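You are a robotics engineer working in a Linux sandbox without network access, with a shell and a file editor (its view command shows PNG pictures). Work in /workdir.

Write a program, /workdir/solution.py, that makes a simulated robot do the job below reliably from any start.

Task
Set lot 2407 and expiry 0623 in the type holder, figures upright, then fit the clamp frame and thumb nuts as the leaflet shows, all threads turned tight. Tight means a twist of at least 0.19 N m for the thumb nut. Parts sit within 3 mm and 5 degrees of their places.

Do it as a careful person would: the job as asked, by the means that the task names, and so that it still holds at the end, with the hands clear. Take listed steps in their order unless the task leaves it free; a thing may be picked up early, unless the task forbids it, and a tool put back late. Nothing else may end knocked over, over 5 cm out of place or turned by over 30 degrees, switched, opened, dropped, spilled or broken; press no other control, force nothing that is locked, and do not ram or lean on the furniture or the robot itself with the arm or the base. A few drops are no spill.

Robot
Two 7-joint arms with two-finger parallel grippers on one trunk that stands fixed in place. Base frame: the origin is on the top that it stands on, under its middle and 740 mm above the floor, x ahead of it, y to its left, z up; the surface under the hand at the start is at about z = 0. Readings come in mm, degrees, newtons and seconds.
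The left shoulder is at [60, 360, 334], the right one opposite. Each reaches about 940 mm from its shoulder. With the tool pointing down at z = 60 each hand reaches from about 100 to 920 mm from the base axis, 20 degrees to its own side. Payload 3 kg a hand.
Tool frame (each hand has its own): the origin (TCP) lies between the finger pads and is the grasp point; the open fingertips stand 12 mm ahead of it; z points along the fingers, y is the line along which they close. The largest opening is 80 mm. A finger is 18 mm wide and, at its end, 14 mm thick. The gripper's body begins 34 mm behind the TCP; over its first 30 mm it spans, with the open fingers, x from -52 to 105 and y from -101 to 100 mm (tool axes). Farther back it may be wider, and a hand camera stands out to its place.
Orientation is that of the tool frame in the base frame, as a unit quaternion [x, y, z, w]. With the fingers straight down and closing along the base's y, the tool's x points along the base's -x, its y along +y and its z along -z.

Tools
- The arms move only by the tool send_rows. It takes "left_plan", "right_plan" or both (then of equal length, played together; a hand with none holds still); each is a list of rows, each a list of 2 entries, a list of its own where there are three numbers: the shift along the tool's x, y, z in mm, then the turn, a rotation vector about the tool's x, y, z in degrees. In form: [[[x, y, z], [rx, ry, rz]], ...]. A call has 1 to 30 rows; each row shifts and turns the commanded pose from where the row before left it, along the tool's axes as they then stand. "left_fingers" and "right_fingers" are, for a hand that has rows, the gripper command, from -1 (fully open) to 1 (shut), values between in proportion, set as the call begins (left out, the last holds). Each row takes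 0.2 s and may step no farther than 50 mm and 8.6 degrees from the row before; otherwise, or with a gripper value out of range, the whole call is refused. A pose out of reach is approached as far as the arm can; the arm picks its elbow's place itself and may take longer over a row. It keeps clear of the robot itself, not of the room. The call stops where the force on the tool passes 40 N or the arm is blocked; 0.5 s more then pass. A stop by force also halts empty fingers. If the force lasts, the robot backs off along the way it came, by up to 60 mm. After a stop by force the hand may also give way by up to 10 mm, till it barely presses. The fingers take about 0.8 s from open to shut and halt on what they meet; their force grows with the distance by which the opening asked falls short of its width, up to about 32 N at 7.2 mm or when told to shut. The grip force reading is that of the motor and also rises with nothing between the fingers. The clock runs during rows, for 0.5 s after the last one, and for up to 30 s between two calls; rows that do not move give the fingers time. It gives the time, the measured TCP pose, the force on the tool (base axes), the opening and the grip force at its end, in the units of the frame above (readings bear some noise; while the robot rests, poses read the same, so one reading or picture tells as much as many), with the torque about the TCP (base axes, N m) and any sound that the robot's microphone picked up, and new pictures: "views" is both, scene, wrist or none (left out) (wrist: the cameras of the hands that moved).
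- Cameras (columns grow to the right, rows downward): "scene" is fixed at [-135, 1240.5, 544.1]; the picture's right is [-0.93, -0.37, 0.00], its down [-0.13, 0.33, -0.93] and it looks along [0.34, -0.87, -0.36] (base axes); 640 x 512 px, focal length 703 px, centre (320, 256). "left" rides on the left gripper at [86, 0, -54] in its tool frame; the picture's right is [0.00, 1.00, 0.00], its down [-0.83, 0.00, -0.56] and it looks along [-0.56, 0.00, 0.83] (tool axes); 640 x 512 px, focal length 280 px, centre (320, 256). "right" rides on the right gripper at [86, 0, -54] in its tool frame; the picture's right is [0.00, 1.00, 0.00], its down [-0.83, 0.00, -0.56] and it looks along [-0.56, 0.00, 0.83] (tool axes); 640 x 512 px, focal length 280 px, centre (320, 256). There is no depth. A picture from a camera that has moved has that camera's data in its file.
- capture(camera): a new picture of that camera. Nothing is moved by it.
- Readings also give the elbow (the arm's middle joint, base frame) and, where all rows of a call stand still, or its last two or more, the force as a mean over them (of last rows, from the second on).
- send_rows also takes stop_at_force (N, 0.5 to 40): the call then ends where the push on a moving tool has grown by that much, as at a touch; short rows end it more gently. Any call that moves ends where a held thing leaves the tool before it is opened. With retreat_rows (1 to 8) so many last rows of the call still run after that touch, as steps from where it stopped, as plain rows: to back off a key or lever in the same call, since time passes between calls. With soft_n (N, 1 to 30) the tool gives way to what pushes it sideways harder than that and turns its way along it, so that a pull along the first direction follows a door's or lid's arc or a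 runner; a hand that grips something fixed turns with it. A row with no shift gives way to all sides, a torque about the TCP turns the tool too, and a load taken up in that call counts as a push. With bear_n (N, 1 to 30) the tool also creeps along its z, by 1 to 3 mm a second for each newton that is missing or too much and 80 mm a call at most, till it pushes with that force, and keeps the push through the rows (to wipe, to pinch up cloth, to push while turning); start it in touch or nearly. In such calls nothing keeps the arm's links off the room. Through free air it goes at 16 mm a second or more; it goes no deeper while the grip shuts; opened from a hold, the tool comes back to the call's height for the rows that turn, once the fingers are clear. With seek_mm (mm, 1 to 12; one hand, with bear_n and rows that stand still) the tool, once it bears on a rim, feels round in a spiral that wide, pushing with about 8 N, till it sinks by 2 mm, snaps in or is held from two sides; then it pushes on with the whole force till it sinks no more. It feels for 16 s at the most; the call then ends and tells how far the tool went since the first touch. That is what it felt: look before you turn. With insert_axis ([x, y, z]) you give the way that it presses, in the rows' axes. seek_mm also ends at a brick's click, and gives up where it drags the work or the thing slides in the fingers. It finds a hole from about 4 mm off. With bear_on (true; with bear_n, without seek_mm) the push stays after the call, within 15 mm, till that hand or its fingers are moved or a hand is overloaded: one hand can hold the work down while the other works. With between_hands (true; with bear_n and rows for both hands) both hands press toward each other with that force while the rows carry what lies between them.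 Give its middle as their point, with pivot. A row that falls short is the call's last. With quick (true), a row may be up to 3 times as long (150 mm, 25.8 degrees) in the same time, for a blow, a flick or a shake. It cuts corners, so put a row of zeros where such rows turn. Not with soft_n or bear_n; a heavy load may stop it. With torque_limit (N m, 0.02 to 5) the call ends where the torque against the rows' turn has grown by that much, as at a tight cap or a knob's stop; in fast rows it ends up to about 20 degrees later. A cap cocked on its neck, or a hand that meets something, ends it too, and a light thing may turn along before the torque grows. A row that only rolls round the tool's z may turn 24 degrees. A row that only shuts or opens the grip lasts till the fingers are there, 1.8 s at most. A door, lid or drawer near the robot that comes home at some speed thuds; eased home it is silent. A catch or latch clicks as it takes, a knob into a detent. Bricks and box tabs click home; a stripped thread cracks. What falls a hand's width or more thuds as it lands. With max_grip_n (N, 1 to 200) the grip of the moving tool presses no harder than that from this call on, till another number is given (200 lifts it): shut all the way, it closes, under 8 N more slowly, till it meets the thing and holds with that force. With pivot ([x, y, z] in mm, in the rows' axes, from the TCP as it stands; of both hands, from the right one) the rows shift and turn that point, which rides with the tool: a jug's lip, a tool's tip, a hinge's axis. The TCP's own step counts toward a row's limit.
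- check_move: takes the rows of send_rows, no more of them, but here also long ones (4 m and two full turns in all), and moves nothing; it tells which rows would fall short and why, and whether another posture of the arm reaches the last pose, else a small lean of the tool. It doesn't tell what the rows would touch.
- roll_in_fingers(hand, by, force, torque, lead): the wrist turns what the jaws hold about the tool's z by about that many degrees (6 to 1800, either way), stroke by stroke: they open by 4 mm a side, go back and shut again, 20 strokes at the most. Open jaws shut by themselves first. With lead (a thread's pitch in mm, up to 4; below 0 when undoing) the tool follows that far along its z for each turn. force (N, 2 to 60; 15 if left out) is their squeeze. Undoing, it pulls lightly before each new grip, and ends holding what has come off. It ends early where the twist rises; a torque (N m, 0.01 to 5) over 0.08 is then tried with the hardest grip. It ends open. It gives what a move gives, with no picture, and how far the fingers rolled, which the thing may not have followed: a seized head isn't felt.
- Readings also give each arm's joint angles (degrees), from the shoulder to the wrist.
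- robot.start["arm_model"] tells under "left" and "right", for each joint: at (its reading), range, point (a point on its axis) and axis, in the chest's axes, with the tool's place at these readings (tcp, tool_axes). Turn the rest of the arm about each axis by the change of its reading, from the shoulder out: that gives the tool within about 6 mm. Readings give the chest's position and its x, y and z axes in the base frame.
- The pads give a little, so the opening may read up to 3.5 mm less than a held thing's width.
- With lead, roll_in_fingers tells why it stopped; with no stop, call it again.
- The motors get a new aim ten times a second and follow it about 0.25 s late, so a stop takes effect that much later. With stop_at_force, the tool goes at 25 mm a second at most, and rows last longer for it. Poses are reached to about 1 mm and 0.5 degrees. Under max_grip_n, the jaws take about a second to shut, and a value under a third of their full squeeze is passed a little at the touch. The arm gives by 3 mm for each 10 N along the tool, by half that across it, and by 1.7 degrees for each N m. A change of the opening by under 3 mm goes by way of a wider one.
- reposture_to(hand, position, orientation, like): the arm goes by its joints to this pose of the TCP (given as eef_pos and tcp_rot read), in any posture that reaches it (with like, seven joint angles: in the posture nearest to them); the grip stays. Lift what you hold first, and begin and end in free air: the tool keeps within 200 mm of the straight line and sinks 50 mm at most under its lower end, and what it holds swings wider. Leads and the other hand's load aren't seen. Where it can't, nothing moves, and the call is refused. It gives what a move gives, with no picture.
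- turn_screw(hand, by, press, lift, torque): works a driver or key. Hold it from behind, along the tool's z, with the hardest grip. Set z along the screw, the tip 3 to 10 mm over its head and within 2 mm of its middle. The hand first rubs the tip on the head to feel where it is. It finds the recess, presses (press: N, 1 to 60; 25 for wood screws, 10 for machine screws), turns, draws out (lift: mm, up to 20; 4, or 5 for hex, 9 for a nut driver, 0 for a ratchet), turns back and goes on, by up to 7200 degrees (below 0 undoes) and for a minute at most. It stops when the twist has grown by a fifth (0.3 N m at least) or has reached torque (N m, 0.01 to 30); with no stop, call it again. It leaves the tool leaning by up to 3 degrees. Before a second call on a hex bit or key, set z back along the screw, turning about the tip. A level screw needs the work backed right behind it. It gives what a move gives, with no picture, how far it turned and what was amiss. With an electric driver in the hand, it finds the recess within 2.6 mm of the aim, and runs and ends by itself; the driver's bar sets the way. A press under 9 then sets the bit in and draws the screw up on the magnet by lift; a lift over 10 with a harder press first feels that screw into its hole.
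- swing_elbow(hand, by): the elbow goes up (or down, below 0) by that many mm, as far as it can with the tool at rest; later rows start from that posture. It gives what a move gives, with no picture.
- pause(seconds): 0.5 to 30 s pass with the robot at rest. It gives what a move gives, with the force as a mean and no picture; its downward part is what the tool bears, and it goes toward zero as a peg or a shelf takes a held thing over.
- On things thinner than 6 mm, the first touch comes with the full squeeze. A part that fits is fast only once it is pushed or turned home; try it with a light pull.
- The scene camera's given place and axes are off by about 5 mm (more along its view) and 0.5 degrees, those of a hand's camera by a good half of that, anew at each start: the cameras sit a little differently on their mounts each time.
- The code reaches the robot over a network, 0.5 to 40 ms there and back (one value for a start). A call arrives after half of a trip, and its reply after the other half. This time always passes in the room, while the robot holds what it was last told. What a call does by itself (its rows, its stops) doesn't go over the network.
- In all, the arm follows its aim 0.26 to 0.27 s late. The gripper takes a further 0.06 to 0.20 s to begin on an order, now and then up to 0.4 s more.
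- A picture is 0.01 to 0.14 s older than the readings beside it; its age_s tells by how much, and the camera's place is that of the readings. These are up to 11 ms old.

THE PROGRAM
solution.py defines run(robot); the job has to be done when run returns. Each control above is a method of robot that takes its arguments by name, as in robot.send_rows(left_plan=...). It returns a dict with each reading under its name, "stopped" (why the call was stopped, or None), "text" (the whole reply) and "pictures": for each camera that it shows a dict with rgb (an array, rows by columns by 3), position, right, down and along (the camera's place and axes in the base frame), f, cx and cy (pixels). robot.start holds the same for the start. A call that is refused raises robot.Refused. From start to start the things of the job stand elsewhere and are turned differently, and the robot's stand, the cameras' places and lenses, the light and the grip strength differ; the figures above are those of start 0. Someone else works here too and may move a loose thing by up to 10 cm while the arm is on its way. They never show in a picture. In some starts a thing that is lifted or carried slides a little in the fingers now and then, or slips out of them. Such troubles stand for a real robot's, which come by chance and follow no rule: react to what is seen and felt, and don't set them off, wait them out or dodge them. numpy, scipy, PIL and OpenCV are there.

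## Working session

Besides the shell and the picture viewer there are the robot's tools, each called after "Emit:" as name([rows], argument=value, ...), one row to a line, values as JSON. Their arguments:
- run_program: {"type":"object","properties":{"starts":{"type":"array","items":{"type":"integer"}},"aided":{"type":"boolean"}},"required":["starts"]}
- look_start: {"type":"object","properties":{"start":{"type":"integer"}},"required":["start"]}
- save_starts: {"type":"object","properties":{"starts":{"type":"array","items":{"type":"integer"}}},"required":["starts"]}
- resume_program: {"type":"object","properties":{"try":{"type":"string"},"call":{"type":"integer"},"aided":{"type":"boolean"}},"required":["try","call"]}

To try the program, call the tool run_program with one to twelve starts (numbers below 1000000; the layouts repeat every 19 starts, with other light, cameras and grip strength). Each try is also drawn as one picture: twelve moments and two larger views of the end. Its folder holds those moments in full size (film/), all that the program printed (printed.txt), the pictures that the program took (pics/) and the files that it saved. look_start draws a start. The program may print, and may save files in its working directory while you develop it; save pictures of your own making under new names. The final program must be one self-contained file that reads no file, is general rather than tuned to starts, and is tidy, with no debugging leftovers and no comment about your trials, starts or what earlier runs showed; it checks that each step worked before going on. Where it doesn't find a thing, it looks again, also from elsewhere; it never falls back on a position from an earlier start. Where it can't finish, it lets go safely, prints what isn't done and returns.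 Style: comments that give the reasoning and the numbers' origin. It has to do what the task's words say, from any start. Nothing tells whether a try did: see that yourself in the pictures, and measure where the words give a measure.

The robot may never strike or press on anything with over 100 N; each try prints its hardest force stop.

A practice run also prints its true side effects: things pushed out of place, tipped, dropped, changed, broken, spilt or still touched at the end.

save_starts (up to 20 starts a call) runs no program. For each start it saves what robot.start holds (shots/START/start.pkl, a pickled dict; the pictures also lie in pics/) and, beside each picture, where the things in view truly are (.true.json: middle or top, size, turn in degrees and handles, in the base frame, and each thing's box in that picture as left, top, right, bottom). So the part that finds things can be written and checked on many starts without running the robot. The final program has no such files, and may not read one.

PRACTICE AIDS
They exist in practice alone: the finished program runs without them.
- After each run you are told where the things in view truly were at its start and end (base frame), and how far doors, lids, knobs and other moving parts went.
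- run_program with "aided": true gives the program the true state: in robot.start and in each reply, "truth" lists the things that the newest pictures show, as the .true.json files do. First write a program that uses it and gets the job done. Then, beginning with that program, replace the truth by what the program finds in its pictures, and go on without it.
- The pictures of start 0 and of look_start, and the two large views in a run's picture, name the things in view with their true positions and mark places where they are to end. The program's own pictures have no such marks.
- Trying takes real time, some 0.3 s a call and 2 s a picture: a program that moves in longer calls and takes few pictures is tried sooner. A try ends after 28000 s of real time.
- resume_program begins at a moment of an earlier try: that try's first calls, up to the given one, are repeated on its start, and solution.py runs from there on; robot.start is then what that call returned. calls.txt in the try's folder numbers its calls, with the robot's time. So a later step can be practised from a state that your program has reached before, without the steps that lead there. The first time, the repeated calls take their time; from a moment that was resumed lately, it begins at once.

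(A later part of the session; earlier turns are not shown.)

```bash
cd /workdir; cat src/60_rig.py src/70_grips.py
```

```text
# ---------------------------------------------------------------------------
# Moving the arms. One arm works at a time while the other is parked.
# ---------------------------------------------------------------------------

STILL = [[0, 0, 0], [0, 0, 0]]
TRAVEL_GAP = 18.0  # kept between a travelling hand or its load and the things on the table
TALL_GAP = 45.0  # from the leaflet and the wall, which the hand passes at speed


class Trouble(Exception):
    """A step did not work; the caller looks again and tries anew."""


class Rig:
    def __init__(self, robot, room):
        self.robot, self.reading = robot, robot.start
        self.room = room  # returns the boxes of everything on the table
        self.mounts = {hand: NOMINAL_MOUNT for hand in HANDS}
        # Rows add to the commanded pose, and the measured one scatters round that by 0.5 mm.
        # Correcting from the measured pose would double the scatter, so the commands are tallied.
        self.aims = {hand: self.pose(hand) for hand in HANDS}
        self.active = None
        self.load = None  # boxes of what the active hand holds, in its tool frame
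        self.shunned = []  # (hand, tool pose, gap to the robot's body) where the robot would not go
        self.random = np.random.default_rng(0)

    # Readings

    def pose(self, hand):
        return Pose(self.reading[f'{hand}_eef_pos'], Rotation.from_quat(self.reading[f'{hand}_tcp_rot']).as_matrix())

    def joints(self, hand):
        return np.array(self.reading[f'{hand}_joint angles'], float)

    def opening(self, hand):
        return float(self.reading[f'{hand}_finger_gap'])

    def call(self, control, arm, **arguments):
        """Runs a control that moves one arm; returns why it was stopped, or None."""
        try:
            self.reading = getattr(self.robot, control)(**arguments)
        except self.robot.Refused as refusal:
            raise Trouble(f'{control} was refused: {refusal}') from None
        self.aims[arm] = self.pose(arm)
        return self.reading['stopped']

    def expect(self, hand, aim):
        if norm(aim.p - self.pose(hand).p) < 3 and norm(rotvec(aim.R.T @ self.pose(hand).R)) < 2:
            self.aims[hand] = aim

    # Straight moves

    def send(self, hand, rows, opening=None, **options):
        if opening is not None:
            options[f'{hand}_fingers'] = float(np.clip(1 - 2 * opening / OPEN, -1, 1))
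        aim = self.aims[hand]
        for shift, spin in rows:
            aim = aim @ Pose(shift, turn(spin))
        stopped = self.call('send_rows', hand, **{f'{hand}_plan': rows}, **options)
        if 'bear_n' in options:
            aim = Pose((*aim.p[:2], self.pose(hand).p[2]), aim.R)
        if not stopped and 'seek_mm' not in options:
            self.expect(hand, aim)
        return stopped

    @staticmethod
    def rows(start, goal, step, turn_step=6.0):
        """Equal rows that take the tool straight from start to goal."""
        shift, spin = goal.p - start.p, rotvec(start.R.T @ goal.R)
        n = max(1, int(np.ceil(max(norm(shift) / step, norm(spin) / turn_step))))
        return [[(shift @ start.R @ turn(spin * i / n) / n).tolist(), (spin / n).tolist()] for i in range(n)]

    def line(self, hand, goal, step=20.0):
        """Moves straight to goal by `step` a row. After a push the tally can be off, so a miss is made good once."""
        for _ in range(2):
            rows = self.rows(self.aims[hand], goal, step)
            for i in range(0, len(rows), 30):
                stopped = self.send(hand, rows[i:i + 30])
                if stopped:
                    raise Trouble(stopped)
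            if norm(self.pose(hand).p - goal.p) < 3:
                return
            log('line missed', self.pose(hand).p - goal.p, self.reading['text'][-200:].replace('\n', ' '))
        raise self.shun(hand, goal)

    def feel(self, hand, goal, last, force):
        """Goes straight to goal, the last millimetres slowly and only till the push grows by `force`.

        A stop takes effect 0.25 s late: at 1.25 mm a row that is 1.5 mm, or 5 N more.
        Returns whether it met something.
        """
        way = self.aims[hand].p - goal.p
        if norm(way) > last + 2:
            self.line(hand, goal.shifted(last * unit(way)), 8)
        rows = self.rows(self.aims[hand], goal, 1.25)
        return any(self.send(hand, rows[i:i + 30], stop_at_force=force) for i in range(0, len(rows), 30))

    def can_follow(self, hand, goals):
        """Asks the robot whether it can follow straight lines through these poses."""
        poses = [self.pose(hand)] + goals
        rows = [self.rows(a, b, 4000, 360)[0] for a, b in zip(poses, poses[1:])]
        return 'fall short' not in self.robot.check_move(**{f'{hand}_plan': rows})['text']

    def check_way(self, hand, goals):
        if not self.can_follow(hand, goals):
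            raise self.shun(hand, goals[-1])

    def shun(self, hand, pose):
        """Keeps later plans away from a pose, and from equally tight ones near it. Returns the trouble to raise."""
        q = postures(hand, pose)
        gap = self_gap(hand, q[abs(q - self.joints(hand)).max(1).argsort()[:1]], PARKED).min(initial=np.inf)
        self.shunned.append((hand, pose, gap if gap < SELF_GAP_SURE + 5 else 0))
        log('SHUN', hand, pose.p, round(pose.yaw), pose.R[:, 2], self.joints(hand).round(), round(gap))
        return Trouble(f'the {hand} arm does not get there')

    def set_fingers(self, hand, opening, **options):
        # Still rows give the fingers their 0.8 s for the full stroke and up to 0.4 s to begin.
        rows = 3 + int(abs(opening - self.opening(hand)) / 20)
        return self.send(hand, [STILL] * rows, opening, **options)

    def photograph(self, hand):
        """A picture with the arm at rest, so that it belongs to the pose read beside it."""
        self.send(hand, [STILL] * 2, views='wrist')
        return View(self.reading['pictures'][hand], hand, self.pose(hand), self.opening(hand), self.mounts)

    # Choosing postures

    def outline(self, opening):
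        """The gripper with whatever it holds."""
        return Boxes.join([hand_boxes(opening)] + ([self.load] if self.load else []))

    def posture_for(self, hand, poses, near=None):
        """(cost, joints) of the best posture at the first pose that leads on through the others."""
        needed = SELF_GAP
        for (arm, bad, gap), pose in product(self.shunned, poses):
            if arm == hand and norm(pose.p - bad.p) < 3.5 and norm(rotvec(bad.R.T @ pose.R)) < 8:
                return None
            if norm(pose.p - bad.p) < 15:
                needed = max(needed, gap + 1.5)
        if min(map(foot_gap, poses)) < needed:
            return None
        room, onward, q = self.room(), None, None
        for pose in reversed(poses):
            later, q = q, postures(hand, pose)
            if not len(q):
                return None
            q = q[np.argsort(strain(q))[:90]]
            gap = self_gap(hand, q, PARKED)
            cost = strain(q) + (np.maximum(SELF_GAP_EASY - gap, 0) / 17) ** 2 + 1.5 * np.maximum(SELF_GAP_SURE - gap, 0)
            if onward is not None:
                change = abs(q[:, None] - later).max(-1)
                cost = cost + np.where(change < 35, onward + (change / 25) ** 2, np.inf).min(1)
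            keep = (gap > needed) & (link_gap(hand, q, room) > 8) & np.isfinite(cost)
            if not keep.any():
                return None
            q, onward = q[keep], cost[keep]
        cost = onward / len(poses)
        if near is not None:
            cost = cost + abs(q - near) @ vec(1, 1, 1, 1, 1, 1, 0.4) / 500
        return cost.min(), q[cost.argmin()]

    def effort(self, hand, poses):
        """Like posture_for, but counting the way there from where the arms are now."""
        found = self.posture_for(hand, poses, self.joints(hand) if hand == self.active else PARKED)
        return found and (found[0] + 0.4 * (hand != self.active), found[1])

    # Travelling by the joints

    def sweep_is_clear(self, hand, room, q0, q1, to_anywhere=False):
        """Whether the joints can go straight from q0 to q1. A tight spot is put up with if it is where
        the sweep begins, or where it has to end."""
        rough = forward(hand, np.linspace(q0, q1, 7))[2]
        q = np.linspace(q0, q1, 3 + int(norm(np.diff(rough, axis=0), axis=-1).max(1).sum() / 20))  # every 20 mm
        p, R, _ = forward(hand, q)
        along = unit(p[-1] - p[0])
        nearest = p[0] + np.clip((p - p[0]) @ along, 0, norm(p[-1] - p[0]))[:, None] * along
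        # reposture_to takes a way of its own once the tool strays 200 mm or sinks 50 mm.
        if norm(p - nearest, axis=1).max() > 160 or p[:, 2].min() < min(p[0, 2], p[-1, 2]) - 35:
            return False
        outline, tall = self.outline(self.opening(hand)), room.above(150)
        for gaps, wanted in ((outline.gap(p, R, room), TRAVEL_GAP), (link_gap(hand, q, room), TRAVEL_GAP),
                             (outline.gap(p, R, tall, TALL_GAP), TALL_GAP), (link_gap(hand, q, tall), TALL_GAP),
                             (self_gap(hand, q, self.joints(other_hand(hand))), 40.0)):
            if gaps.min() < min(wanted, gaps[0] - 1, np.inf if to_anywhere else gaps[-1] - 1):
                return False
        return True

    def open_air(self, hand, q0, q1, spread):
        """A random posture, roughly between two others, with the hand well over the table."""
        share, pull = self.random.random((2, 60, 1))
        q = q0 + share * (q1 - q0)
        q[:, :6] += pull * (RAISED[:6] - q[:, :6])
        q = np.clip(q + self.random.normal(0, spread, q.shape), JOINT_LOW + 10, JOINT_HIGH - 10)
        p = forward(hand, q)[0]
        return q[(abs(p - (330, 0, 380)) < (200, 600, 260)).all(1).argmax()]

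    def route(self, hand, start, goal):
        """Postures that lead from start to goal. Trees of clear sweeps grow from both ends till they meet."""
        clear = partial(self.sweep_is_clear, hand, self.room())
        trees = [[start]], [[goal]]  # a tree is a list of ways from its root
        way = [start, goal] if clear(start, goal) else None
        for attempt in range(600):
            if way:
                break
            mine, theirs = trees[attempt % 2], trees[1 - attempt % 2]
            target = self.open_air(hand, start, goal, min(3 + attempt / 4, 45))
            stem = min(mine, key=lambda known: norm(known[-1] - target))
            steps = (stem[-1] + share * (target - stem[-1]) for share in (1, 0.4, 0.12))
            q = next((q for q in steps if clear(stem[-1], q, to_anywhere=True)), None)
            if q is not None:
                mine.append(stem + [q])
                for other in sorted(theirs, key=lambda known: norm(known[-1] - q))[:3]:
                    if not way and clear(q, other[-1]):
                        way = (mine[-1] + other[::-1])[::(1, -1)[attempt % 2]]
        if not way:
            raise self.shun(hand, Pose(*forward(hand, goal)[:2]))
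        stops = [0]
        while stops[-1] < len(way) - 1:  # leave out what isn't needed
            stops.append(next(i for i in range(len(way) - 1, 0, -1) if i == stops[-1] + 1 or clear(way[stops[-1]], way[i])))
        return [way[i] for i in stops[1:]]

    def travel(self, hand, goal, parking=False):
        """Takes an arm to a posture, after parking the other arm."""
        if self.active not in (None, hand):
            self.travel(self.active, PARKED, parking=True)
        self.active = hand
        for q in self.route(hand, self.joints(hand), goal):
            self.hop(hand, q)
        if parking:
            self.active = None

    def hop(self, hand, q, splits=3):
        """One sweep of the joints. A refused sweep is halved, till a straight line is much the same."""
        p, R, _ = forward(hand, q)
        try:
            stopped = self.call('reposture_to', hand, hand=hand, position=p.tolist(),
                                orientation=Rotation.from_matrix(R).as_quat().tolist(), like=q.tolist())
            self.expect(hand, Pose(p, R))
        except Trouble:
            here = self.pose(hand)
            if norm(p - here.p) > 90 or norm(rotvec(here.R.T @ R)) > 45:
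                if not splits:
                    raise self.shun(hand, Pose(p, R)) from None
                self.hop(hand, (self.joints(hand) + q) / 2, splits - 1)
                return self.hop(hand, q, splits - 1)
            self.check_way(hand, [Pose(p, R)])
            return self.line(hand, Pose(p, R), 30)
        if stopped:
            raise Trouble(stopped)

    def withdraw(self):
        """From the start poses, which may be just over the leaflet: up and back, then park."""
        for hand in HANDS:
            start = self.pose(hand)
            self.line(hand, Pose((start.p[0] - 40, start.p[1], max(start.p[2], 340) + 60), start.R), 40)
        for hand in HANDS:
            self.travel(hand, PARKED, parking=True)

    def rise(self, hand, height):
        """Up, till all of the gripper and its load is at that height; aslant where an arm's foot is in the way."""
        start = self.aims[hand]
        lift = height - self.outline(self.opening(hand)).at(start).corners()[:, 2].min()
        if lift > 1:
            away = unit((start.p - SHOULDER * (1, -np.sign(start.p[1]), 1)) * (1, 1, 0))
            goals = [start.shifted(lift * (Z + slant * away)) for slant in (0, 0.3, 0.7)]
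            self.line(hand, next((goal for goal in goals if self.can_follow(hand, [goal])), goals[0]), 12)

    # Looking

    def look(self, target, distance, wish, hands=HANDS, opening=OPEN):
        """Photographs a point from the reachable camera pose that best suits wish(yaw, lean, sight).

        wish gives a cost, or None to rule the pose out. Returns None where there is no such pose.
        """
        room, options = self.room(), []
        for yaw, lean in product(range(-180, 180, 15), (-20, -10, 0, 10, 20, 34, 45)):
            camera = Pose((0, 0, 0), down(yaw, lean)) @ NOMINAL_MOUNT
            sight = camera.R[:, 2]
            cost = wish(yaw, lean, sight)
            if cost is not None:
                options.append((cost, Pose(target - distance * sight - camera.p, down(yaw, lean))))
        options.sort(key=lambda option: option[0])
        gaps = hand_boxes(opening).gap(np.array([o.p for _, o in options]), np.array([o.R for _, o in options]), room)
        found = []
        for (cost, pose), gap in zip(options, gaps):
            if len(found) >= 8 or found and cost > min(f[0] for f in found):
                break
            if gap > TRAVEL_GAP:
                efforts = [(self.effort(hand, [pose]), hand) for hand in hands]
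                found += [(cost + e[0], hand, e[1]) for e, hand in efforts if e]
        for _, hand, q in sorted(found, key=lambda f: f[0])[:4]:
            try:
                self.travel(hand, q)
                if abs(self.opening(hand) - opening) > 3:
                    self.set_fingers(hand, opening)
                return self.photograph(hand)
            except Trouble:
                continue
        return None


def facing(yaw_wanted, lean_wanted):
    """A wish for Rig.look: this way of holding the hand, or the nearest that can be had."""
    return lambda yaw, lean, sight: abs(wrap(yaw - yaw_wanted)) / 25 + abs(lean - lean_wanted) / 12


# ---------------------------------------------------------------------------
# Ways to hold a part.
# ---------------------------------------------------------------------------

# Pairs of opposite faces: a pose midway between them with y across, their half sizes along that
# pose's x and z, their distance, and how far down its z the fingers may go. The first pair is
# the one by which the part is fitted. Across a type's head they must stay off its shoulders.
FACES = {
    'type': [(flat_pose(0, 0, 19, 90), vec(7, 7), 16.0, -5.5), (flat_pose(0, 0, 15, 0), vec(8, 11), 14.0, -np.inf),
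             (Pose((0, 0, 14), rot(0, 90)), vec(8, 7), 28.0, -np.inf)],
    'nut': [(flat_pose(0, 0, 12.5, yaw), vec(0.5, 5.5), 26.0, -np.inf) for yaw in range(0, 180, 15)],
    'frame': [(flat_pose(0, 0, 4, 90), vec(9, 4), 36.0, -np.inf)],
}
PAD_MIDDLE, PAD_HALF = vec(0, 0, 3), 8.0  # the pads are 18 mm square; their outermost millimetre is not relied on
FINGER_EDGES = np.array([(s * FINGER_HALF_WIDTH, 0, z) for s in (-1, 1) for z in np.linspace(FINGERTIP, -16, 15)])
# A nut has to be held straight to be turned. For a type the hand may lean, to keep off the other arm.
FITTING_LEANS = {'type': (0, -15, 15, -30, 30), 'nut': (0,), 'frame': (0,)}
FLOOR_GAP = 1.5  # between the gripper and what a part rests on


class Grip:
    def __init__(self, tool, centre, width, cost, give):
        self.tool = tool  # the tool's pose in the part's frame
        self.centre = centre  # the point between the gripped faces, likewise
        self.width, self.cost = width, cost
        self.give = give  # how much less the opening may read; the pads give by up to 3.5 mm


def grips(kind, poses, purpose):
    """Grips that suit a part resting in each of these poses, for 'fitting', 'moving' or 'dragging' it."""
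    return grips_by_gravity(kind, tuple(tuple(pose.R[2].round(3)) for pose in poses), purpose)


@lru_cache(maxsize=None)
def grips_by_gravity(kind, ups, purpose):
    """All that counts of a pose is which way is up in the part's own frame."""
    ups, found = np.array(ups), []
    floors = (SHAPES[kind].corners() @ ups.T).min(0)
    offsets = np.array([(x, 0, z) for x in np.arange(-14, 14.1, 1) for z in np.arange(-14, 14.1, 0.5)])
    # To drag a part, a hold off the middle of its faces or across its corners will do.
    biases = [0 * X] + [size * rot(1, a)[0] for size in (0.1, 0.3) for a in range(0, 360, 60)] * (purpose == 'dragging')
    turns = range(-45, 46, 15) if (kind, purpose) == ('type', 'dragging') else (0,)
    for face, half, width, lowest in FACES[kind][:1] if (kind, purpose) == ('type', 'fitting') else FACES[kind]:
        up, corners = ups @ face.R, hand_boxes(width + 16).corners()
        spots = np.array(list(product(np.linspace(-1, 1, 7), (0,), np.linspace(-1, 1, 7)))) * (half[0], 0, half[1])
        for yaw, lean in product((0, 180), FITTING_LEANS[kind] if purpose == 'fitting' else range(-180, 180, 5)):
            R = down(yaw, lean)
            slant = np.degrees(np.arccos(np.clip(-up @ R[:, 2], -1, 1))).max()
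            if slant > 63 or abs(up[:, 1]).max() > 0.14:
                continue  # the hand comes from above, and the fingers close level
            tcp = offsets - R @ PAD_MIDDLE
            edges = tcp[:, None] + FINGER_EDGES @ R.T
            covered = (abs(spots @ R - (offsets @ R)[:, None]) < PAD_HALF).all(-1).mean(1)
            good = ((covered > 0.25) & ((edges[..., 2] >= lowest) | (abs(edges[..., 0]) > half[0] + 3)).all(1)
                    & (face(tcp) @ ups.T + (corners @ R.T @ up.T).min(0) >= floors + FLOOR_GAP).all(1))
            merit = np.where(good, np.minimum(covered / 0.7, 1) - 0.03 * norm(offsets, axis=1), -np.inf)
            for i, askew in product({(merit + offsets @ bias).argmax() for bias in biases if good.any()}, turns):
                cost = 2 * (1 - merit[i]) + slant / (12 if purpose == 'fitting' else 40) + abs(askew) / 15
                tool = Pose(face.p, turn(askew * ups[0]) @ face.R) @ Pose(tcp[i], R)
                found.append(Grip(tool, face.p, width + 0.2 * abs(askew), cost, 4.5 + 0.25 * abs(askew)))
    return sorted(found, key=lambda grip: grip.cost)


class Rest:
    """A way to put a part down: it is let go tipped by `tilt` about an axis, and rocks from there into `pose`."""

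    def __init__(self, kind, pose, axis=0, tilt=0):
        self.pose, self.cost = pose, abs(tilt) / 15
        tipped, corners = Pose((0, 0, 0), rot(axis, tilt)) @ pose, SHAPES[kind].corners()
        edge = corners[tipped(corners)[:, 2].argmin()]
        self.let_go = tipped.shifted(pose(edge) * (1, 1, 0) - tipped(edge))


def rests(kind, R, tilts):
    pose = resting(SHAPES[kind], R, MIDDLES[kind])
    return [Rest(kind, pose)] + [Rest(kind, pose, axis, s * tilt) for axis, tilt in tilts for s in (-1, 1)]


# Near the table the hand can only swing through about 85 degrees, so parts are let go a little
# short of upright. A type would topple beyond 28 degrees about x or 40 about y, a nut beyond 31.
UPRIGHT = {'type': rests('type', np.eye(3), ((0, 10), (0, 19), (1, 20), (1, 30))),
           'nut': rests('nut', np.eye(3), ((0, 10), (0, 20))),
           'frame': rests('frame', np.eye(3), ())}
# The halfway house for a part that is upside down.
ON_ITS_SIDE = {'type': rests('type', rot(0, 90), ((0, 25),)) + rests('type', rot(0, -90), ((0, 25),)),
               'nut': rests('nut', rot(0, 90), ((0, 16),)),
               'frame': []}
```

```bash
cd /workdir; cat src/80_job.py
```

```text
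# ---------------------------------------------------------------------------
# Looking round, and taking parts up and putting them down.
# ---------------------------------------------------------------------------

STAND_OFF = 55.0  # from here the camera sees a part whole, ahead of the fingertips
CARRY_HEIGHT = STUD_TOP + TRAVEL_GAP + 6  # of a carried part's underside

# Places to photograph, as (x, y, lean of the hand); the right hand takes their mirror images.
OVERVIEW = ((480, 380, 15), (480, 110, 15), (225, 70, 34), (260, 330, 34))
OUTSKIRTS = ((540, 500, 20), (330, 540, 34), (150, 540, 34), (110, 140, 25), (380, 130, 34))


def backed(pose, by):
    return pose @ Pose((0, 0, -by))


def rolled(pose, degrees):
    return pose @ Pose((0, 0, 0), rot(2, degrees))


def strokes(tool, stroke):
    return [rolled(tool, a) for a in range(0, stroke + 1, 24)]


class Berth:
    """Where a part is to be fitted: in one of the goal poses, with room to roll it there by `stroke`."""

    def __init__(self, rig, goals, stroke=0):
        self.rig, self.goals, self.stroke = rig, goals, stroke
        self.known = {}

    def effort(self, hand, grip):
        """(cost, goal) of the best goal that a hand can reach with this grip, or None."""
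        found = []
        for goal in self.goals:
            tool = goal @ grip.tool
            key = hand, tuple((12 * tool.R).round().flat)
                self.known[key] = self.rig.posture_for(hand, [tool.shifted(45 * Z)] + strokes(tool, self.stroke))
            if self.known[key]:
                found.append((self.known[key][0], goal))
        return min(found, key=lambda f: f[0], default=None)


class Worker:
    def __init__(self, robot):
        self.scene = Scene()
        self.rig = Rig(robot, self.scene.room)
        self.held = None  # the part in the fingers
        self.grip = None  # how it was taken
        self.inside = None  # its pose in the tool frame
        self.scene_of_work = None  # where to look first after a trouble
        self.searches = 0

    @property
    def hand(self):
        return self.rig.active

    # Finding things

    def look(self, target, distance, wish, hands=HANDS):
        view = self.rig.look(target, distance, wish, hands)
        return [view] if view else []

    def photograph(self):
        return self.scene.prepare(self.rig.photograph(self.hand))

    def overview(self):
        """Pictures of the whole table, each time from other places. At 285 mm a pixel is a millimetre."""
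        places, shift = (OVERVIEW, OUTSKIRTS)[self.searches % 2], (0, 45, -45)[self.searches // 2 % 3]
        self.searches += 1
        views = []
        for hand in sorted(HANDS, key=lambda hand: hand != self.hand):
            for x, y, lean in places:
                views += self.look(vec(x, SIDE[hand] * y + shift, 0), 285, facing(shift, lean), (hand,))
        return views

    def search(self):
        self.scene.update([self.scene.prepare(view) for view in self.overview()])

    def review(self, place):
        """Looks at a place from two sides, from far enough to take in 150 mm round it."""
        views = self.look(place, 230, lambda yaw, lean, sight: abs(lean - 25) / 12)
        for first in views[:1]:
            views += self.look(place, 200, lambda yaw, lean, sight: abs(angle_between(sight, first.camera.R[:, 2]) - 35) / 8 + abs(lean - 10) / 20)
        self.scene.update([self.scene.prepare(view) for view in views])

    # Planning

    @staticmethod
    def room_for(tool, grip, room, openings):
        """(opening, cost) of the widest of these openings with which the hand can come in to a pose."""
        way = [backed(tool, d) for d in (0, 10, 25, 40, STAND_OFF)]
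        for cost, extra in enumerate(openings):
            gaps = hand_boxes(grip.width + extra).gap(np.array([w.p for w in way]), np.array([w.R for w in way]), room)
            if gaps.min() > FLOOR_GAP - 0.6:
                return grip.width + extra, 0.7 * cost
        return None

    def pick_options(self, part, candidates, pose=None, hands=HANDS, enough=6):
        """(cost, hand, grip, opening, joints at the stand-off) for the grips that can be taken, best first."""
        pose, room, options = pose or part.pose, self.scene.room(part), []
        if part.kind == 'type':  # the fingers have to get past its wider foot too
            room = Boxes.join([room, TYPE.at(pose)])
        for grip in candidates:
            if len(options) >= enough and grip.cost > min(o[0] for o in options) - 1:
                break
            tool = pose @ grip.tool
            fits = foot_gap(tool) > SELF_GAP and self.room_for(tool, grip, room, (16, 10, 6))
            for hand in hands if fits else ():
                effort = self.rig.effort(hand, [backed(tool, STAND_OFF), tool])
                if effort:
                    options.append((grip.cost + fits[1] + effort[0], hand, grip, fits[0], effort[1]))
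        return sorted(options, key=lambda option: option[0])

    def plan_fitting(self, part, berth, pose=None):
        """The best way to pick a part up, where it is or from a given pose, and fit it with the same grip."""
        pose, plans = pose or part.pose, []
        candidates = grips(part.kind, [pose, berth.goals[0]], 'fitting') if pose.R[2, 2] > UPRIGHT_COSINE else []
        for hand in HANDS:
            usable = [grip for grip in candidates if berth.effort(hand, grip)]
            for cost, _, grip, opening, q in self.pick_options(part, usable, pose, (hand,), 4):
                effort, goal = berth.effort(hand, grip)
                plans.append((cost + effort, hand, grip, opening, q, goal))
        return min(plans, key=lambda plan: plan[0], default=None)

    def plan_moving(self, part, berth):
        """The best way to pick a part up and put it down upright on a free spot, ready for its berth if it has one.

        Failing that, it is laid where it can be stood up from: on its side, or just as it lies now.
        """
        as_it_lies = Rest(part.kind, resting(SHAPES[part.kind], part.pose.R, MIDDLES[part.kind]))
        spots = self.scene.free_spots(part, berth.goals[0].p if berth else part.middle)
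        for choice in (UPRIGHT[part.kind], ON_ITS_SIDE[part.kind] + [as_it_lies] * (not part.upright)):
            best = None
            for rest in choice:
                if choice is UPRIGHT[part.kind]:
                    sequel = berth and partial(self.plan_fitting, part, berth)
                else:
                    sequel = partial(self.plan_righting, part, self.righting_grips(part.kind, rest.pose))
                options = self.pick_options(part, grips(part.kind, [part.pose, rest.let_go], 'moving'))
                for cost, hand, grip, opening, q in options[:6]:
                    budget = best[0] - rest.cost - cost if best else np.inf
                    place = self.plan_putting(part, hand, grip, rest, spots, sequel, budget)
                    if place:
                        best = (rest.cost + cost + place[0], hand, grip, opening, q, place[1], rest)
            if best:
                return best
        return None

    def plan_righting(self, part, candidates, pose):
        return next(iter(self.pick_options(part, candidates, pose, enough=1)), None)

    @staticmethod
    def righting_grips(kind, pose):
        found = [grip for rest in UPRIGHT[kind] for grip in grips(kind, [pose, rest.let_go], 'moving')]
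        return sorted(found, key=lambda grip: grip.cost)[:4]

    def plan_putting(self, part, hand, grip, rest, spots, sequel, budget):
        """(cost, pose) of the best spot and heading at which a hand can put a part down, if that is within budget.

        sequel(pose) plans the step after. It has to exist, and counts as far as it is awkward.
        """
        room, best = self.scene.room(part), None
        standing = room.above(1)
        for spot_cost, spot in spots:
            places = []
            for place in (flat_pose(*spot, yaw) for yaw in range(0, 360, 30) if spot_cost < budget - 0.5):
                goal = place @ rest.let_go
                tool = goal @ grip.tool
                found = (SHAPES[part.kind].gap(goal.p[None], goal.R[None], standing)[0] > 10
                         and self.room_for(tool, grip, room, (16,))
                         and self.rig.posture_for(hand, [backed(tool, STAND_OFF), tool]))
                if found:
                    places.append((spot_cost + found[0], place))
            for cost, place in sorted(places, key=lambda p: p[0]):
                after = cost < budget and (sequel(place @ rest.pose) if sequel else (0,))
                if after and cost + max(after[0] - 3, 0) < budget:
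                    budget = cost + max(after[0] - 3, 0)
                    best = budget, place
        return best

    def plan_dragging(self, part):
        """The best way to take some hold of a part and slide it into the open."""
        standing, plans = self.scene.room(part).above(part.boxes().corners()[:, 2].min() + 1), []
        for cost, hand, grip, opening, q in self.pick_options(part, grips(part.kind, [part.pose], 'dragging'))[:8]:
            tool = part.pose @ grip.tool
            for angle, length in product(range(0, 360, 20), (40, 70)):
                way = np.linspace(0, length, 8)[:, None] * rot(2, angle)[:, 0]
                gaps = [boxes.gap(pose.p + way, np.tile(pose.R, (len(way), 1, 1)), standing)
                        for boxes, pose in ((SHAPES[part.kind], part.pose), (hand_boxes(opening), tool))]
                if all(g.min() >= min(g[0] - 0.3, 4) for g in gaps):
                    end = tool.shifted(way[-1])
                    found = self.rig.posture_for(hand, [backed(tool, STAND_OFF), tool, end, backed(end, STAND_OFF)])
                    crowding = self.scene.crowding(part, (part.middle + way[-1])[None])[0]
                    if found and crowding < self.scene.crowding(part, part.middle[None])[0] - 0.3:
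                        plans.append((cost + found[0] + 2 * crowding, hand, grip, opening, found[1], way[-1]))
        return min(plans, key=lambda plan: plan[0], default=None)

    # Handling

    def take(self, part, hand, grip, opening, q):
        rig, scene = self.rig, self.scene
        self.scene_of_work = part.middle
        rig.travel(hand, q)
        rig.set_fingers(hand, opening)
        view, figure, planned = self.photograph(), part.figure, part.pose
        if not scene.confirm(part, [view]):
            scene.parts.remove(part)
            raise Trouble(f'the {part.kind} is not where it was')
        if part.kind == 'type' and scene.read(part, [view]):
            reversed_ = part.pose.R[:, 0] @ planned.R[:, 0] < 0
            if figure is not None and (part.figure != figure or reversed_ and figure != '0'):
                raise Trouble('the figure reads differently from close by')
            if reversed_:
                part.pose, part.figure = part.pose @ HALF_TURN, figure
        tool = part.pose @ grip.tool
        rig.check_way(hand, [tool])
        if rig.feel(hand, tool, 18, 6) and norm(rig.pose(hand).p - tool.p) > 3:
            scene.parts.remove(part)
            raise Trouble('the fingers met something on their way in')
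        rig.send(hand, [STILL] * 6, 0)
        log('gripped', rig.opening(hand), rig.reading[f'{hand}_grasp_force'], tool.inverse()(rig.pose(hand).p))
        scene.parts.remove(part)
        self.grip = grip
        if not self.grip_is_true():
            rig.set_fingers(hand, opening)
            raise Trouble(f'the fingers did not close on the {part.kind} as they should')
        # The pads square the part up and centre it between them; along them it stays where it was.
        inside = grip.tool.inverse()
        error = (rig.pose(hand).inverse() @ part.pose)(grip.centre) - inside(grip.centre)
        self.hold(part, inside.shifted(error * (1, 0, 1)))

    def pick(self, part, *how):
        self.take(part, *how)
        self.rig.rise(self.hand, CARRY_HEIGHT)
        self.check_grip()

    def hold(self, part, inside):
        self.held, self.inside = part, inside
        self.rig.load = SHAPES[part.kind].at(inside)

    def grip_is_true(self):
        return -self.grip.give < self.rig.opening(self.hand) - self.grip.width < 1.5

    def check_grip(self):
        if not self.grip_is_true():
            raise Trouble(f'the {self.held.kind} has slipped')

    def carry(self, goal, aside=0, stroke=0):
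        """Takes the held part to over a goal pose, in a posture that lets the hand go down and roll there."""
        rig, tool = self.rig, goal @ self.inside.inverse()
        lowest = rig.outline(rig.opening(self.hand)).at(tool).corners()[:, 2].min()
        way = [tool.shifted(aside + (CARRY_HEIGHT - lowest) * Z)] + strokes(tool, stroke)
        found = rig.posture_for(self.hand, way, rig.joints(self.hand))
        if not found:
            raise Trouble('the place is out of reach')
        rig.travel(self.hand, found[1])
        rig.check_way(self.hand, way[1:])

    def inspect(self):
        """Looks how far the held part has slid along the pads. False if it can't be made out."""
        view = self.photograph()
        leeway = np.concatenate([abs(view.tool.R) @ vec(3, 0.3, 3), vec(0.1, 0.1, 0.1)])
        fits = [self.scene.refine(self.held.kind, [view], view.tool @ self.inside, leeway, reaches=reaches)
                for reaches in ((3, 2, 1, 0.7), (8, 5, 3, 2, 1, 0.7))]
        quality, pose = fits[int(fits[1][0] > fits[0][0] + 0.04)]
        seen = view.tool.inverse() @ pose
        log('in hand', vec(*[f[0] for f in fits]), seen(self.grip.centre) - self.inside(self.grip.centre), self.rig.opening(self.hand))
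        if quality > GOOD_FIT[self.held.kind]:
            self.hold(self.held, seen)
        return quality > GOOD_FIT[self.held.kind]

    def is_down(self, goal, slack):
        """Whether the held part is at its goal pose, or no more than `slack` above it."""
        offset = goal.inverse()((self.rig.pose(self.hand) @ self.inside).p)
        log('   offset', offset)
        return offset[2] < slack and norm(offset[:2]) < 6

    def release(self, pose):
        """Lets the held part go, taking it to be at this pose, and backs off."""
        rig, part = self.rig, self.held
        rig.set_fingers(self.hand, max(self.grip.width, rig.opening(self.hand)) + 10)
        self.held = rig.load = None
        part.pose = pose
        self.scene.parts.append(part)
        self.scene_of_work = part.middle
        rig.line(self.hand, backed(rig.aims[self.hand], STAND_OFF), 10)

    def put_down(self, goal, comes_to_rest):
        rig, part = self.rig, self.held
        self.carry(goal)
        unsure = 0 if self.inspect() else 15
        tool = goal @ self.inside.inverse()
        rig.line(self.hand, tool.shifted(35 * Z), 12)
        rig.feel(self.hand, tool.shifted(-4 * Z), 12 + unsure, 3)
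        self.release(comes_to_rest)
        view = self.photograph()
        if not self.scene.confirm(part, [view]):
            raise Trouble(f'the {part.kind} is not as it was put down')
        if part.kind == 'type':
            self.scene.read(part, [view])

    def move(self, part, berth, budget=np.inf):
        plan = self.plan_moving(part, berth)
        log('move plan', part.kind, part.figure, part.middle, part.pose.R[:, 2], plan and (round(plan[0], 1), plan[1], plan[2].width, plan[5].p, [round(angle_between((p @ plan[2].tool).R[:, 2], -Z)) for p in (part.pose, plan[5] @ plan[6].let_go)], round(angle_between(plan[6].let_go.R[:, 2], Z))))
        if not plan or plan[0] > budget:
            return False
        self.pick(part, *plan[1:5])
        place, rest = plan[5:]
        part.outings += 1
        self.put_down(place @ rest.let_go, place @ rest.pose)
        return True

    def drag(self, part):
        plan = self.plan_dragging(part)
        log('drag plan', part.kind, part.figure, part.middle, plan and (round(plan[0], 1), plan[1], plan[2].width, plan[5], round(angle_between((part.pose @ plan[2].tool).R[:, 2], -Z))))
        if plan:
            self.take(part, *plan[1:5])
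            start = self.rig.aims[self.hand]
            try:
                self.rig.line(self.hand, start.shifted(plan[5] + Z), 5)
            finally:
                self.release(part.pose.shifted((self.rig.pose(self.hand).p - start.p) * (1, 1, 0)))
            self.rig.rise(self.hand, CARRY_HEIGHT)
            self.review(part.middle)
        return bool(plan)

    def bring_out(self, parts, berth):
        """Gets one of these parts upright and into the open, or a step nearer to that."""
        def distance(other):
            return min(norm(other.middle - part.middle) for part in parts)

        neighbours = [other for other in self.scene.loose() if other not in parts and other.kind != 'frame' and distance(other) < 120]
        for group, bound_for in ((parts, berth), (sorted(neighbours, key=distance), None)):
            if any(self.move(part, bound_for) for part in group) or any(self.drag(part) for part in group):
                return
        self.rig.shunned.clear()
        self.scene_of_work = parts[0].middle
        raise Trouble(f'there is no way to take hold of the {parts[0].kind}')

    def get_clear(self):
        """Leaves the working hand empty and up in the air."""
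        rig, part = self.rig, self.held
        if self.hand is None:
            return
        if part and rig.opening(self.hand) < 4:
            self.held = rig.load = None
            self.scene_of_work = rig.pose(self.hand).p * (1, 1, 0)
        rig.rise(self.hand, CARRY_HEIGHT)
        if self.held:
            rest = Rest(part.kind, resting(SHAPES[part.kind], part.pose.R, MIDDLES[part.kind]))
            spots = self.scene.free_spots(part, rig.pose(self.hand).p)
            place = self.plan_putting(part, self.hand, self.grip, rest, spots, None, np.inf)
            goal = place[1] @ rest.pose if place else part.pose
            self.put_down(goal, goal)

    def recover(self):
        """After a trouble: gets clear and looks what has become of things. Further troubles may come of it."""
        for _ in range(3):
            try:
                self.get_clear()
                if self.scene_of_work is not None:
                    self.review(self.scene_of_work)
                return
            except Trouble as trouble:
                log('TROUBLE in recovery:', trouble)
                continue
```

```bash
cd /workdir; cat src/90_steps.py; cat dev/debug.py dev/full.py; ls runs/024_start44; ls /tmp/*.py
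```

```text
# ---------------------------------------------------------------------------
# The steps of the leaflet.
# ---------------------------------------------------------------------------

TRIES = 20  # for any one step; standing a part up or looking for it counts as a try
AWKWARD = 7.0  # the cost of a plan that leaves the hand next to no room; an easy one costs 1

LONG_STROKE, SHORT_STROKE = 120, 48  # degrees that the wrist turns a nut in one grip
PITCH = 1.0  # M6
# Twists in N m. A nut runs down with under 0.05. The pads slip on its knurl at 0.3 to 0.4.
SEATING_TWIST, FINAL_TWIST, PROOF_TWIST = 0.15, 0.4, 0.24


class Job(Worker):
    def __init__(self, robot):
        super().__init__(robot)
        self.steps = {'withdrawing the hands': self.withdraw, 'finding the type holder': self.survey,
                      'laying the parts out': self.lay_out}
        self.steps.update({self.type_step(slot): partial(self.set_type, slot) for slot in range(len(CODE))})
        self.steps.update({'proofreading the code': self.proofread, 'the clamp frame': self.fit_frame,
                           'the thumb nut at the LOT end': partial(self.fit_nut, STUDS_Y[0]),
                           'the thumb nut at the EXP end': partial(self.fit_nut, STUDS_Y[1])})
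        self.done = set()
        self.types = {}  # by pocket
        self.first_views = []

    @staticmethod
    def type_step(slot):
        return f'figure {CODE[slot]} in pocket {slot + 1}'

    def undone(self):
        return [name for name in self.steps if name not in self.done]

    def work(self):
        """Always takes the first step that is not done. A step returns True once it has checked its result."""
        tries = dict.fromkeys(self.steps, TRIES)
        while self.undone() and tries[self.undone()[0]]:
            name = self.undone()[0]
            tries[name] -= 1
            log('==', name)
            try:
                if self.held:  # looking and taking would open the fingers
                    self.get_clear()
                elif self.steps[name]():
                    self.done.add(name)
            except Trouble as trouble:
                print(f'{name}: {trouble}')
                log('TROUBLE', trouble)
                self.recover()

    def finish(self):
        """Leaves the hands empty and clear."""
        for _ in range(3):
            try:
                self.get_clear()
                if self.hand:
                    self.rig.travel(self.hand, PARKED, parking=True)
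                return
            except Trouble as trouble:
                print(f'parking: {trouble}')

    def withdraw(self):
        self.rig.withdraw()
        return True

    def survey(self):
        scene, views = self.scene, self.first_views
        views += self.overview()
        if not scene.find_leaflet(views) and self.searches < 2:
            return False
        for view in views:
            scene.prepare(view)
        if not scene.find_holder(views):
            return False
        self.calibrate(views)
        scene.furnish()
        scene.find_board(views)
        scene.find_spares(views)
        scene.update(views)
        while not scene.is_complete() and self.searches < 3:  # a part not seen is a part in the way
            self.search()
        del scene.fixed['unknown']
        log('PARTS', scene.holder.p, scene.holder.yaw, *[f'\n  {p.kind} {p.figure} {p.middle} {p.pose.R[:, 2]}' for p in scene.parts])
        return True

    def calibrate(self, earlier):
        """Fits each camera's mount, and the holder's pose, to the pockets seen from three sides.

        The mounts are millimetres off the data sheet, and a type has 0.45 mm of play in its pocket.
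        """
        scene, views, poses = self.scene, {}, []
        for hand in sorted(HANDS, key=lambda hand: hand != self.hand):
            views[hand] = [view for view in earlier if view.hand == hand]
            for y, yaw, lean in ((50, 0, 20), (0, -90 * SIDE[hand], 0), (-50, 180, 10)):
                views[hand] += map(scene.prepare, self.look(scene.holder((0, y, BLOCK_TOP)), 150, facing(yaw, lean), (hand,)))
            pose, self.rig.mounts[hand], quality = calibrate_camera(views[hand], scene.holder)
            log('calibrated', hand, pose.p, round(pose.yaw, 2), round(quality, 2))
            poses.append(pose)
            # A true calibration has nine tenths of the edge points in place, and both hands agree to 0.4 mm.
            if quality < 0.75 or norm(pose.p - poses[0].p) > 1.2:
                raise Trouble(f'the {hand} camera could not be calibrated')
        scene.holder = flat_pose(*(poses[0].p + poses[1].p)[:2] / 2, 0, heading(poses[0].R[:, 0] + poses[1].R[:, 0]))

    def lay_out(self):
        """Brings out the parts that the hand could not get at once the holder is full."""
        scene = self.scene
        scene.fixed['full holder'] = FULL_HOLDER.at(scene.holder)
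        cornered = [part for part in scene.loose() if scene.fixed['holder'].distance(part.middle).min() < 100
                    and not self.pick_options(part, grips(part.kind, [part.pose], 'moving'), enough=1) and part.outings < 3]
        del scene.fixed['full holder']
        for part in cornered[:1]:
            log('cornered', part.kind, part.middle)
            part.outings += 1
            self.move(part, None) or self.drag(part)
        return not cornered

    def fetch(self, parts, berth):
        """Picks up one of the parts, for the one of the berth's goal poses that is returned.

        Where something else has to be done first, that is done and None is returned.
        """
        scene = self.scene
        in_the_way = [part for part in scene.loose() if scene.on_block(part)]
        if not parts:
            self.search()
            return None
        plans = [(plan, part) for part in parts if in_the_way in ([], [part])
                 for plan in [self.plan_fitting(part, berth)] if plan]
        log('fit plans', *[f'{plan[0]:.1f} {plan[1]} {part.middle.round()} lean {angle_between(plan[2].tool.R[:, 2], -Z):.0f}' for plan, part in plans])
        if plans:
            plan, part = min(plans, key=lambda p: p[0][0] + norm(p[1].middle - berth.goals[0].p) / 400)
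            if plan[0] > AWKWARD and not part.outings and self.move(part, berth, plan[0] - 3):
                return None
            self.pick(part, *plan[1:5])
            return plan[5]
        if in_the_way:
            self.bring_out(in_the_way, None)
        else:
            self.bring_out(sorted(parts, key=lambda part: not part.upright), berth)
        return None

    def seat(self, goal, depth, slack, stroke=0):
        """Brings the held part over its place and presses it the last `depth` mm, less `slack`, into it."""
        rig, hand, kind = self.rig, self.hand, self.held.kind
        for _ in range(2):
            # Beside the block the part is seen against the table, not against the types already set.
            self.carry(goal, self.scene.holder.R @ vec(30, 0, 0), stroke)
            if not self.inspect() or not self.grip_is_true():
                raise Trouble(f'the {kind} has shifted in the fingers')
            tool = goal @ self.inside.inverse()
            for height in (depth + 14, depth + 3):
                rig.line(hand, tool.shifted(height * Z), 8)
            push = {'bear_n': 8, 'insert_axis': (-tool.R[2]).tolist()}  # straight down, in the tool's axes
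            rig.send(hand, [STILL] * 10, **push)
            for radius in (2.5, 4.5):
                if not self.is_down(goal, slack) and self.grip_is_true():
                    rig.send(hand, [STILL] * 6, seek_mm=radius, **push)
            self.check_grip()
            if self.is_down(goal, slack):
                return
            rig.rise(hand, CARRY_HEIGHT)
        raise Trouble(f'the {kind} does not go into its place')

    def check_placed(self, part, goal, views):
        """Whether the pictures show a part in its place; if they don't, it counts as loose."""
        part.placed = self.scene.sits_at(part, goal, views)
        if not part.placed:
            self.scene_of_work = part.middle
            raise Trouble(f'the {part.kind} is not seen in its place')

    def set_type(self, slot):
        scene, figure, pocket = self.scene, CODE[slot], self.scene.pocket(slot)
        types = [part for part in scene.loose('type') if part.figure == figure]
        unread = [part for part in scene.loose('type') if part.figure is None]
        either_way = Berth(self.rig, [pocket, pocket @ HALF_TURN])
        if unread and not types:
            for part in [part for part in unread if part.upright][:1]:
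                self.review(part.middle)
                if part.figure or part not in scene.parts:
                    return False
            self.bring_out(unread, either_way)
            return False
        # A nought is the same either way up.
        goal = self.fetch(types, either_way if figure == '0' else Berth(self.rig, [pocket]))
        if not goal:
            return False
        part = self.types[slot] = self.held
        self.seat(goal, BLOCK_TOP - POCKET_FLOOR, 3)
        self.release(goal)
        self.check_placed(part, goal, [self.photograph()])
        return True

    def proofread(self):
        """Reads the whole code again before the frame locks it in."""
        scene = self.scene
        self.scene_of_work = scene.holder.p
        views = [scene.prepare(view) for y in (45, -45) for view in self.look(scene.holder((0, y, 48)), 140, facing(0, 25))]
        if not views:
            raise Trouble('the holder cannot be looked at')
        for slot, part in self.types.items():
            pocket = scene.pocket(slot)
            part.placed = (scene.sits_at(part, part.pose, views) and scene.read(part, views) and part.figure == CODE[slot]
                           and (part.figure == '0' or part.pose.R[:, 0] @ pocket.R[:, 0] > 0))
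            if not part.placed:
                self.done.discard(self.type_step(slot))
        if not all(part.placed for part in self.types.values()):
            raise Trouble('the code does not read as it should')
        return True

    def fit_frame(self):
        seat = self.scene.holder.shifted(BLOCK_TOP * Z)
        goal = self.fetch(self.scene.loose('frame'), Berth(self.rig, [seat, seat @ HALF_TURN]))
        if not goal:
            return False
        part = self.held
        self.seat(goal, STUD_TOP - BLOCK_TOP, 2)
        self.release(goal)
        self.check_placed(part, goal, [self.photograph()])
        return True

    def fit_nut(self, y):
        seat = self.scene.holder @ Pose((0, y, BLOCK_TOP + FRAME_THICKNESS))
        berth = Berth(self.rig, [rolled(seat, yaw) for yaw in range(0, 360, 30)], LONG_STROKE)
        # Close to an arm's foot the hand has little room to turn.
        if not any(berth.effort(hand, grip) for hand in HANDS for grip in grips('nut', [seat], 'fitting')):
            berth = Berth(self.rig, berth.goals, SHORT_STROKE)
        goal = self.fetch(self.scene.loose('nut'), berth)
        if not goal:
            return False
        part, thread = self.held, STUD_TOP - seat.p[2]
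        # The stud's tip goes 1.5 mm into the nut before the thread takes.
        self.seat(goal, thread, thread - 0.5, berth.stroke)
        self.screw_down(goal, berth.stroke)
        self.release(goal)
        self.check_placed(part, goal, [self.photograph()])
        return True

    def turn_nut(self, pivot, degrees, step, twist):
        """Grips, and turns clockwise about a vertical line. Returns (angle turned, whether the twist stopped it)."""
        rig, hand = self.rig, self.hand
        start = rig.aims[hand]
        poses = [start] + [flat_pose(*pivot[:2], -PITCH * a / 360, -a) @ start.shifted(-pivot * (1, 1, 0))
                           for a in np.arange(step, degrees + 1, step)]
        rows = [rig.rows(a, b, 50, 8.6)[0] for a, b in zip(poses, poses[1:])]
        stopped = rig.send(hand, [STILL] + rows, 0, torque_limit=twist)
        log('   turn', round(wrap(start.yaw - rig.pose(hand).yaw)), rig.pose(hand).p, rig.reading[f'{hand}_ft_force'], rig.reading[f'{hand}_wrist_torque'], rig.opening(hand))
        self.check_grip()
        return wrap(start.yaw - rig.pose(hand).yaw), bool(stopped) and 'torque' in stopped

    def turn_back(self, goal):
        """Opens by 4.5 mm a side and goes back for the next stroke."""
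        rig, hand = self.rig, self.hand
        back = wrap(rig.aims[hand].yaw - goal.yaw)
        count = 1 + int(abs(back) / 24)
        rows = [[[0, 0, 0], [0, 0, back / count]]] * count + rig.rows(rolled(rig.aims[hand], back), goal, 5)
        stopped = rig.send(hand, [STILL] + rows, self.grip.width + 9)
        if stopped:
            raise Trouble(stopped)

    def screw_down(self, goal, span):
        """Runs the held nut down its stud and tightens it, stroke by stroke."""
        rig, hand = self.rig, self.hand
        start, turned = rig.aims[hand], 0.0
        pivot = (start @ self.inside).p
        lowest = (goal @ self.grip.tool).p[2]

        def stroke(degrees, step, twist):
            nonlocal pivot, turned
            if turned:
                self.turn_back(Pose((*goal.p[:2], max(start.p[2] - PITCH * turned / 360, lowest)), down(heading(-start.R[:, 0]))))
                pivot = goal.p
            angle, firm = self.turn_nut(pivot, degrees, step, twist)
            turned += max(angle, 10)
            return firm

        # Six turns bring it down on the frame; nine leave room for a late start of the thread.
        while turned < 9 * 360:
            if stroke(span, 8, SEATING_TWIST):
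                for _ in range(2):
                    stroke(SHORT_STROKE, 6, FINAL_TWIST)
                if stroke(SHORT_STROKE, 4, PROOF_TWIST):
                    log('   tight after', turned)
                    return
        self.release(goal)
        raise Trouble('the nut does not come tight')


def run(robot):
    job = Job(robot)
    try:
        job.work()
    finally:
        job.finish()
    print('Not done: ' + '; '.join(job.undone()) if job.undone() else 'The code is set, the frame is on and both nuts are tight.')


# ---- dev only ----
import pickle, time, sys, traceback
np.set_printoptions(suppress=True, precision=2, linewidth=200)
_LOG = open('log.txt', 'w', buffering=1); _N = [0]; _VIEWS = []
def log(*a): print(*a, file=_LOG)
def instrument(job, verbose=False):
    rig = job.rig; call = rig.call; photo = rig.photograph
    def logged(control, arm, **a):
        try: r = call(control, arm, **a)
        except Trouble as e: log('REFUSED', control, rig.joints(a.get('hand', rig.active)).round(), np.round(a.get('like', 0)), str(e)[:150]); raise
        _N[0] += 1
        if r or any(k in a for k in ('seek_mm', 'by')):
            h = arm; extra = {k: v for k, v in a.items() if 'plan' not in k}
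            text = ' '.join(l for l in rig.reading['text'].split('\n') if not l.startswith(('left', 'right', 'chest', 't:', 'truth')))
            text = text.replace('the commanded pose is now the measured one', 'C=M')
            log(f"#{_N[0]} t{rig.reading['t']}", control, extra, 'p', rig.pose(h).p, 'F', np.array(rig.reading[f'{h}_ft_force']), 'T', np.array(rig.reading[f'{h}_wrist_torque']), 'gap', rig.opening(h), '|', text[:420])
        return r
    def photograph(hand):
        v = photo(hand)
        _VIEWS.append(dict(tag=str(_N[0]), png=cv2.imencode('.png', v.rgb)[1], hand=hand, p=v.tool.p, R=v.tool.R, opening=v.opening, truth=rig.reading.get('truth')))
        log(f'#{_N[0]} photo {len(_VIEWS) - 1} {hand} t{rig.reading["t"]}')
        return v
    rig.call, rig.photograph = logged, photograph
def dump(job, name):
    sc = job.scene; P = lambda p: p and (p.p, p.R)
    pickle.dump(dict(n=_N[0], mounts={h: P(m) for h, m in job.rig.mounts.items()}, active=job.rig.active, holder=P(sc.holder), board=P(sc.board),
                     fixed={k: (b.c, b.R, b.h) for k, b in sc.fixed.items()}, parts=[(p.kind, P(p.pose), p.figure, p.placed) for p in sc.parts]), open(f'state_{name}.pkl', 'wb'))
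    log(f'#{_N[0]} STATE {name}')
def restore(job, path):
    d = pickle.load(open(path, 'rb')); sc = job.scene; P = lambda p: p and Pose(*p)
    job.rig.mounts.update({h: P(m) for h, m in d['mounts'].items()}); job.rig.active = d['active']; sc.holder, sc.board = P(d['holder']), P(d['board'])
    sc.fixed = {k: Boxes(*b) for k, b in d['fixed'].items()}; _N[0] = d['n']
    for kind, pose, figure, placed in d['parts']: sc.parts.append(Part(kind, P(pose), figure)); sc.parts[-1].placed = placed
def finish(job):
    pickle.dump(_VIEWS, open('views.pkl', 'wb')); log('cpu', time.process_time())
def run(robot):
    job = Job(robot); instrument(job)
    recover, survey, count = job.recover, job.steps['finding the type holder'], [0]
    def logged_recover():
        count[0] += 1; dump(job, f'before{count[0]}'); recover()
        log('LOOSE', *[f'{p.kind} {p.figure} {p.middle.round()} {p.pose.R[:, 2].round(1)};' for p in job.scene.loose()])
        pickle.dump(_VIEWS, open('views.pkl', 'wb'))
    def logged_survey():
        r = survey(); dump(job, 'survey'); return r
    job.recover = logged_recover; job.steps['finding the type holder'] = logged_survey
    try:
        job.work(); job.finish()
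    except Exception: log(traceback.format_exc()); print('EXCEPTION')
    log('UNDONE', job.undone()); print('undone', job.undone())
    finish(job)
pics
/tmp/a.py
/tmp/b.py
/tmp/c.py
/tmp/cal.py
/tmp/d.py
/tmp/d2.py
/tmp/e.py
/tmp/f.py
/tmp/feas.py
/tmp/fitb.py
/tmp/fitg.py
/tmp/fith.py
/tmp/fitm.py
/tmp/g.py
/tmp/l6.py
/tmp/mis.py
/tmp/nut6.py
/tmp/old.py
/tmp/route.py
/tmp/shun.py
/tmp/sim.py
/tmp/stand.py
```

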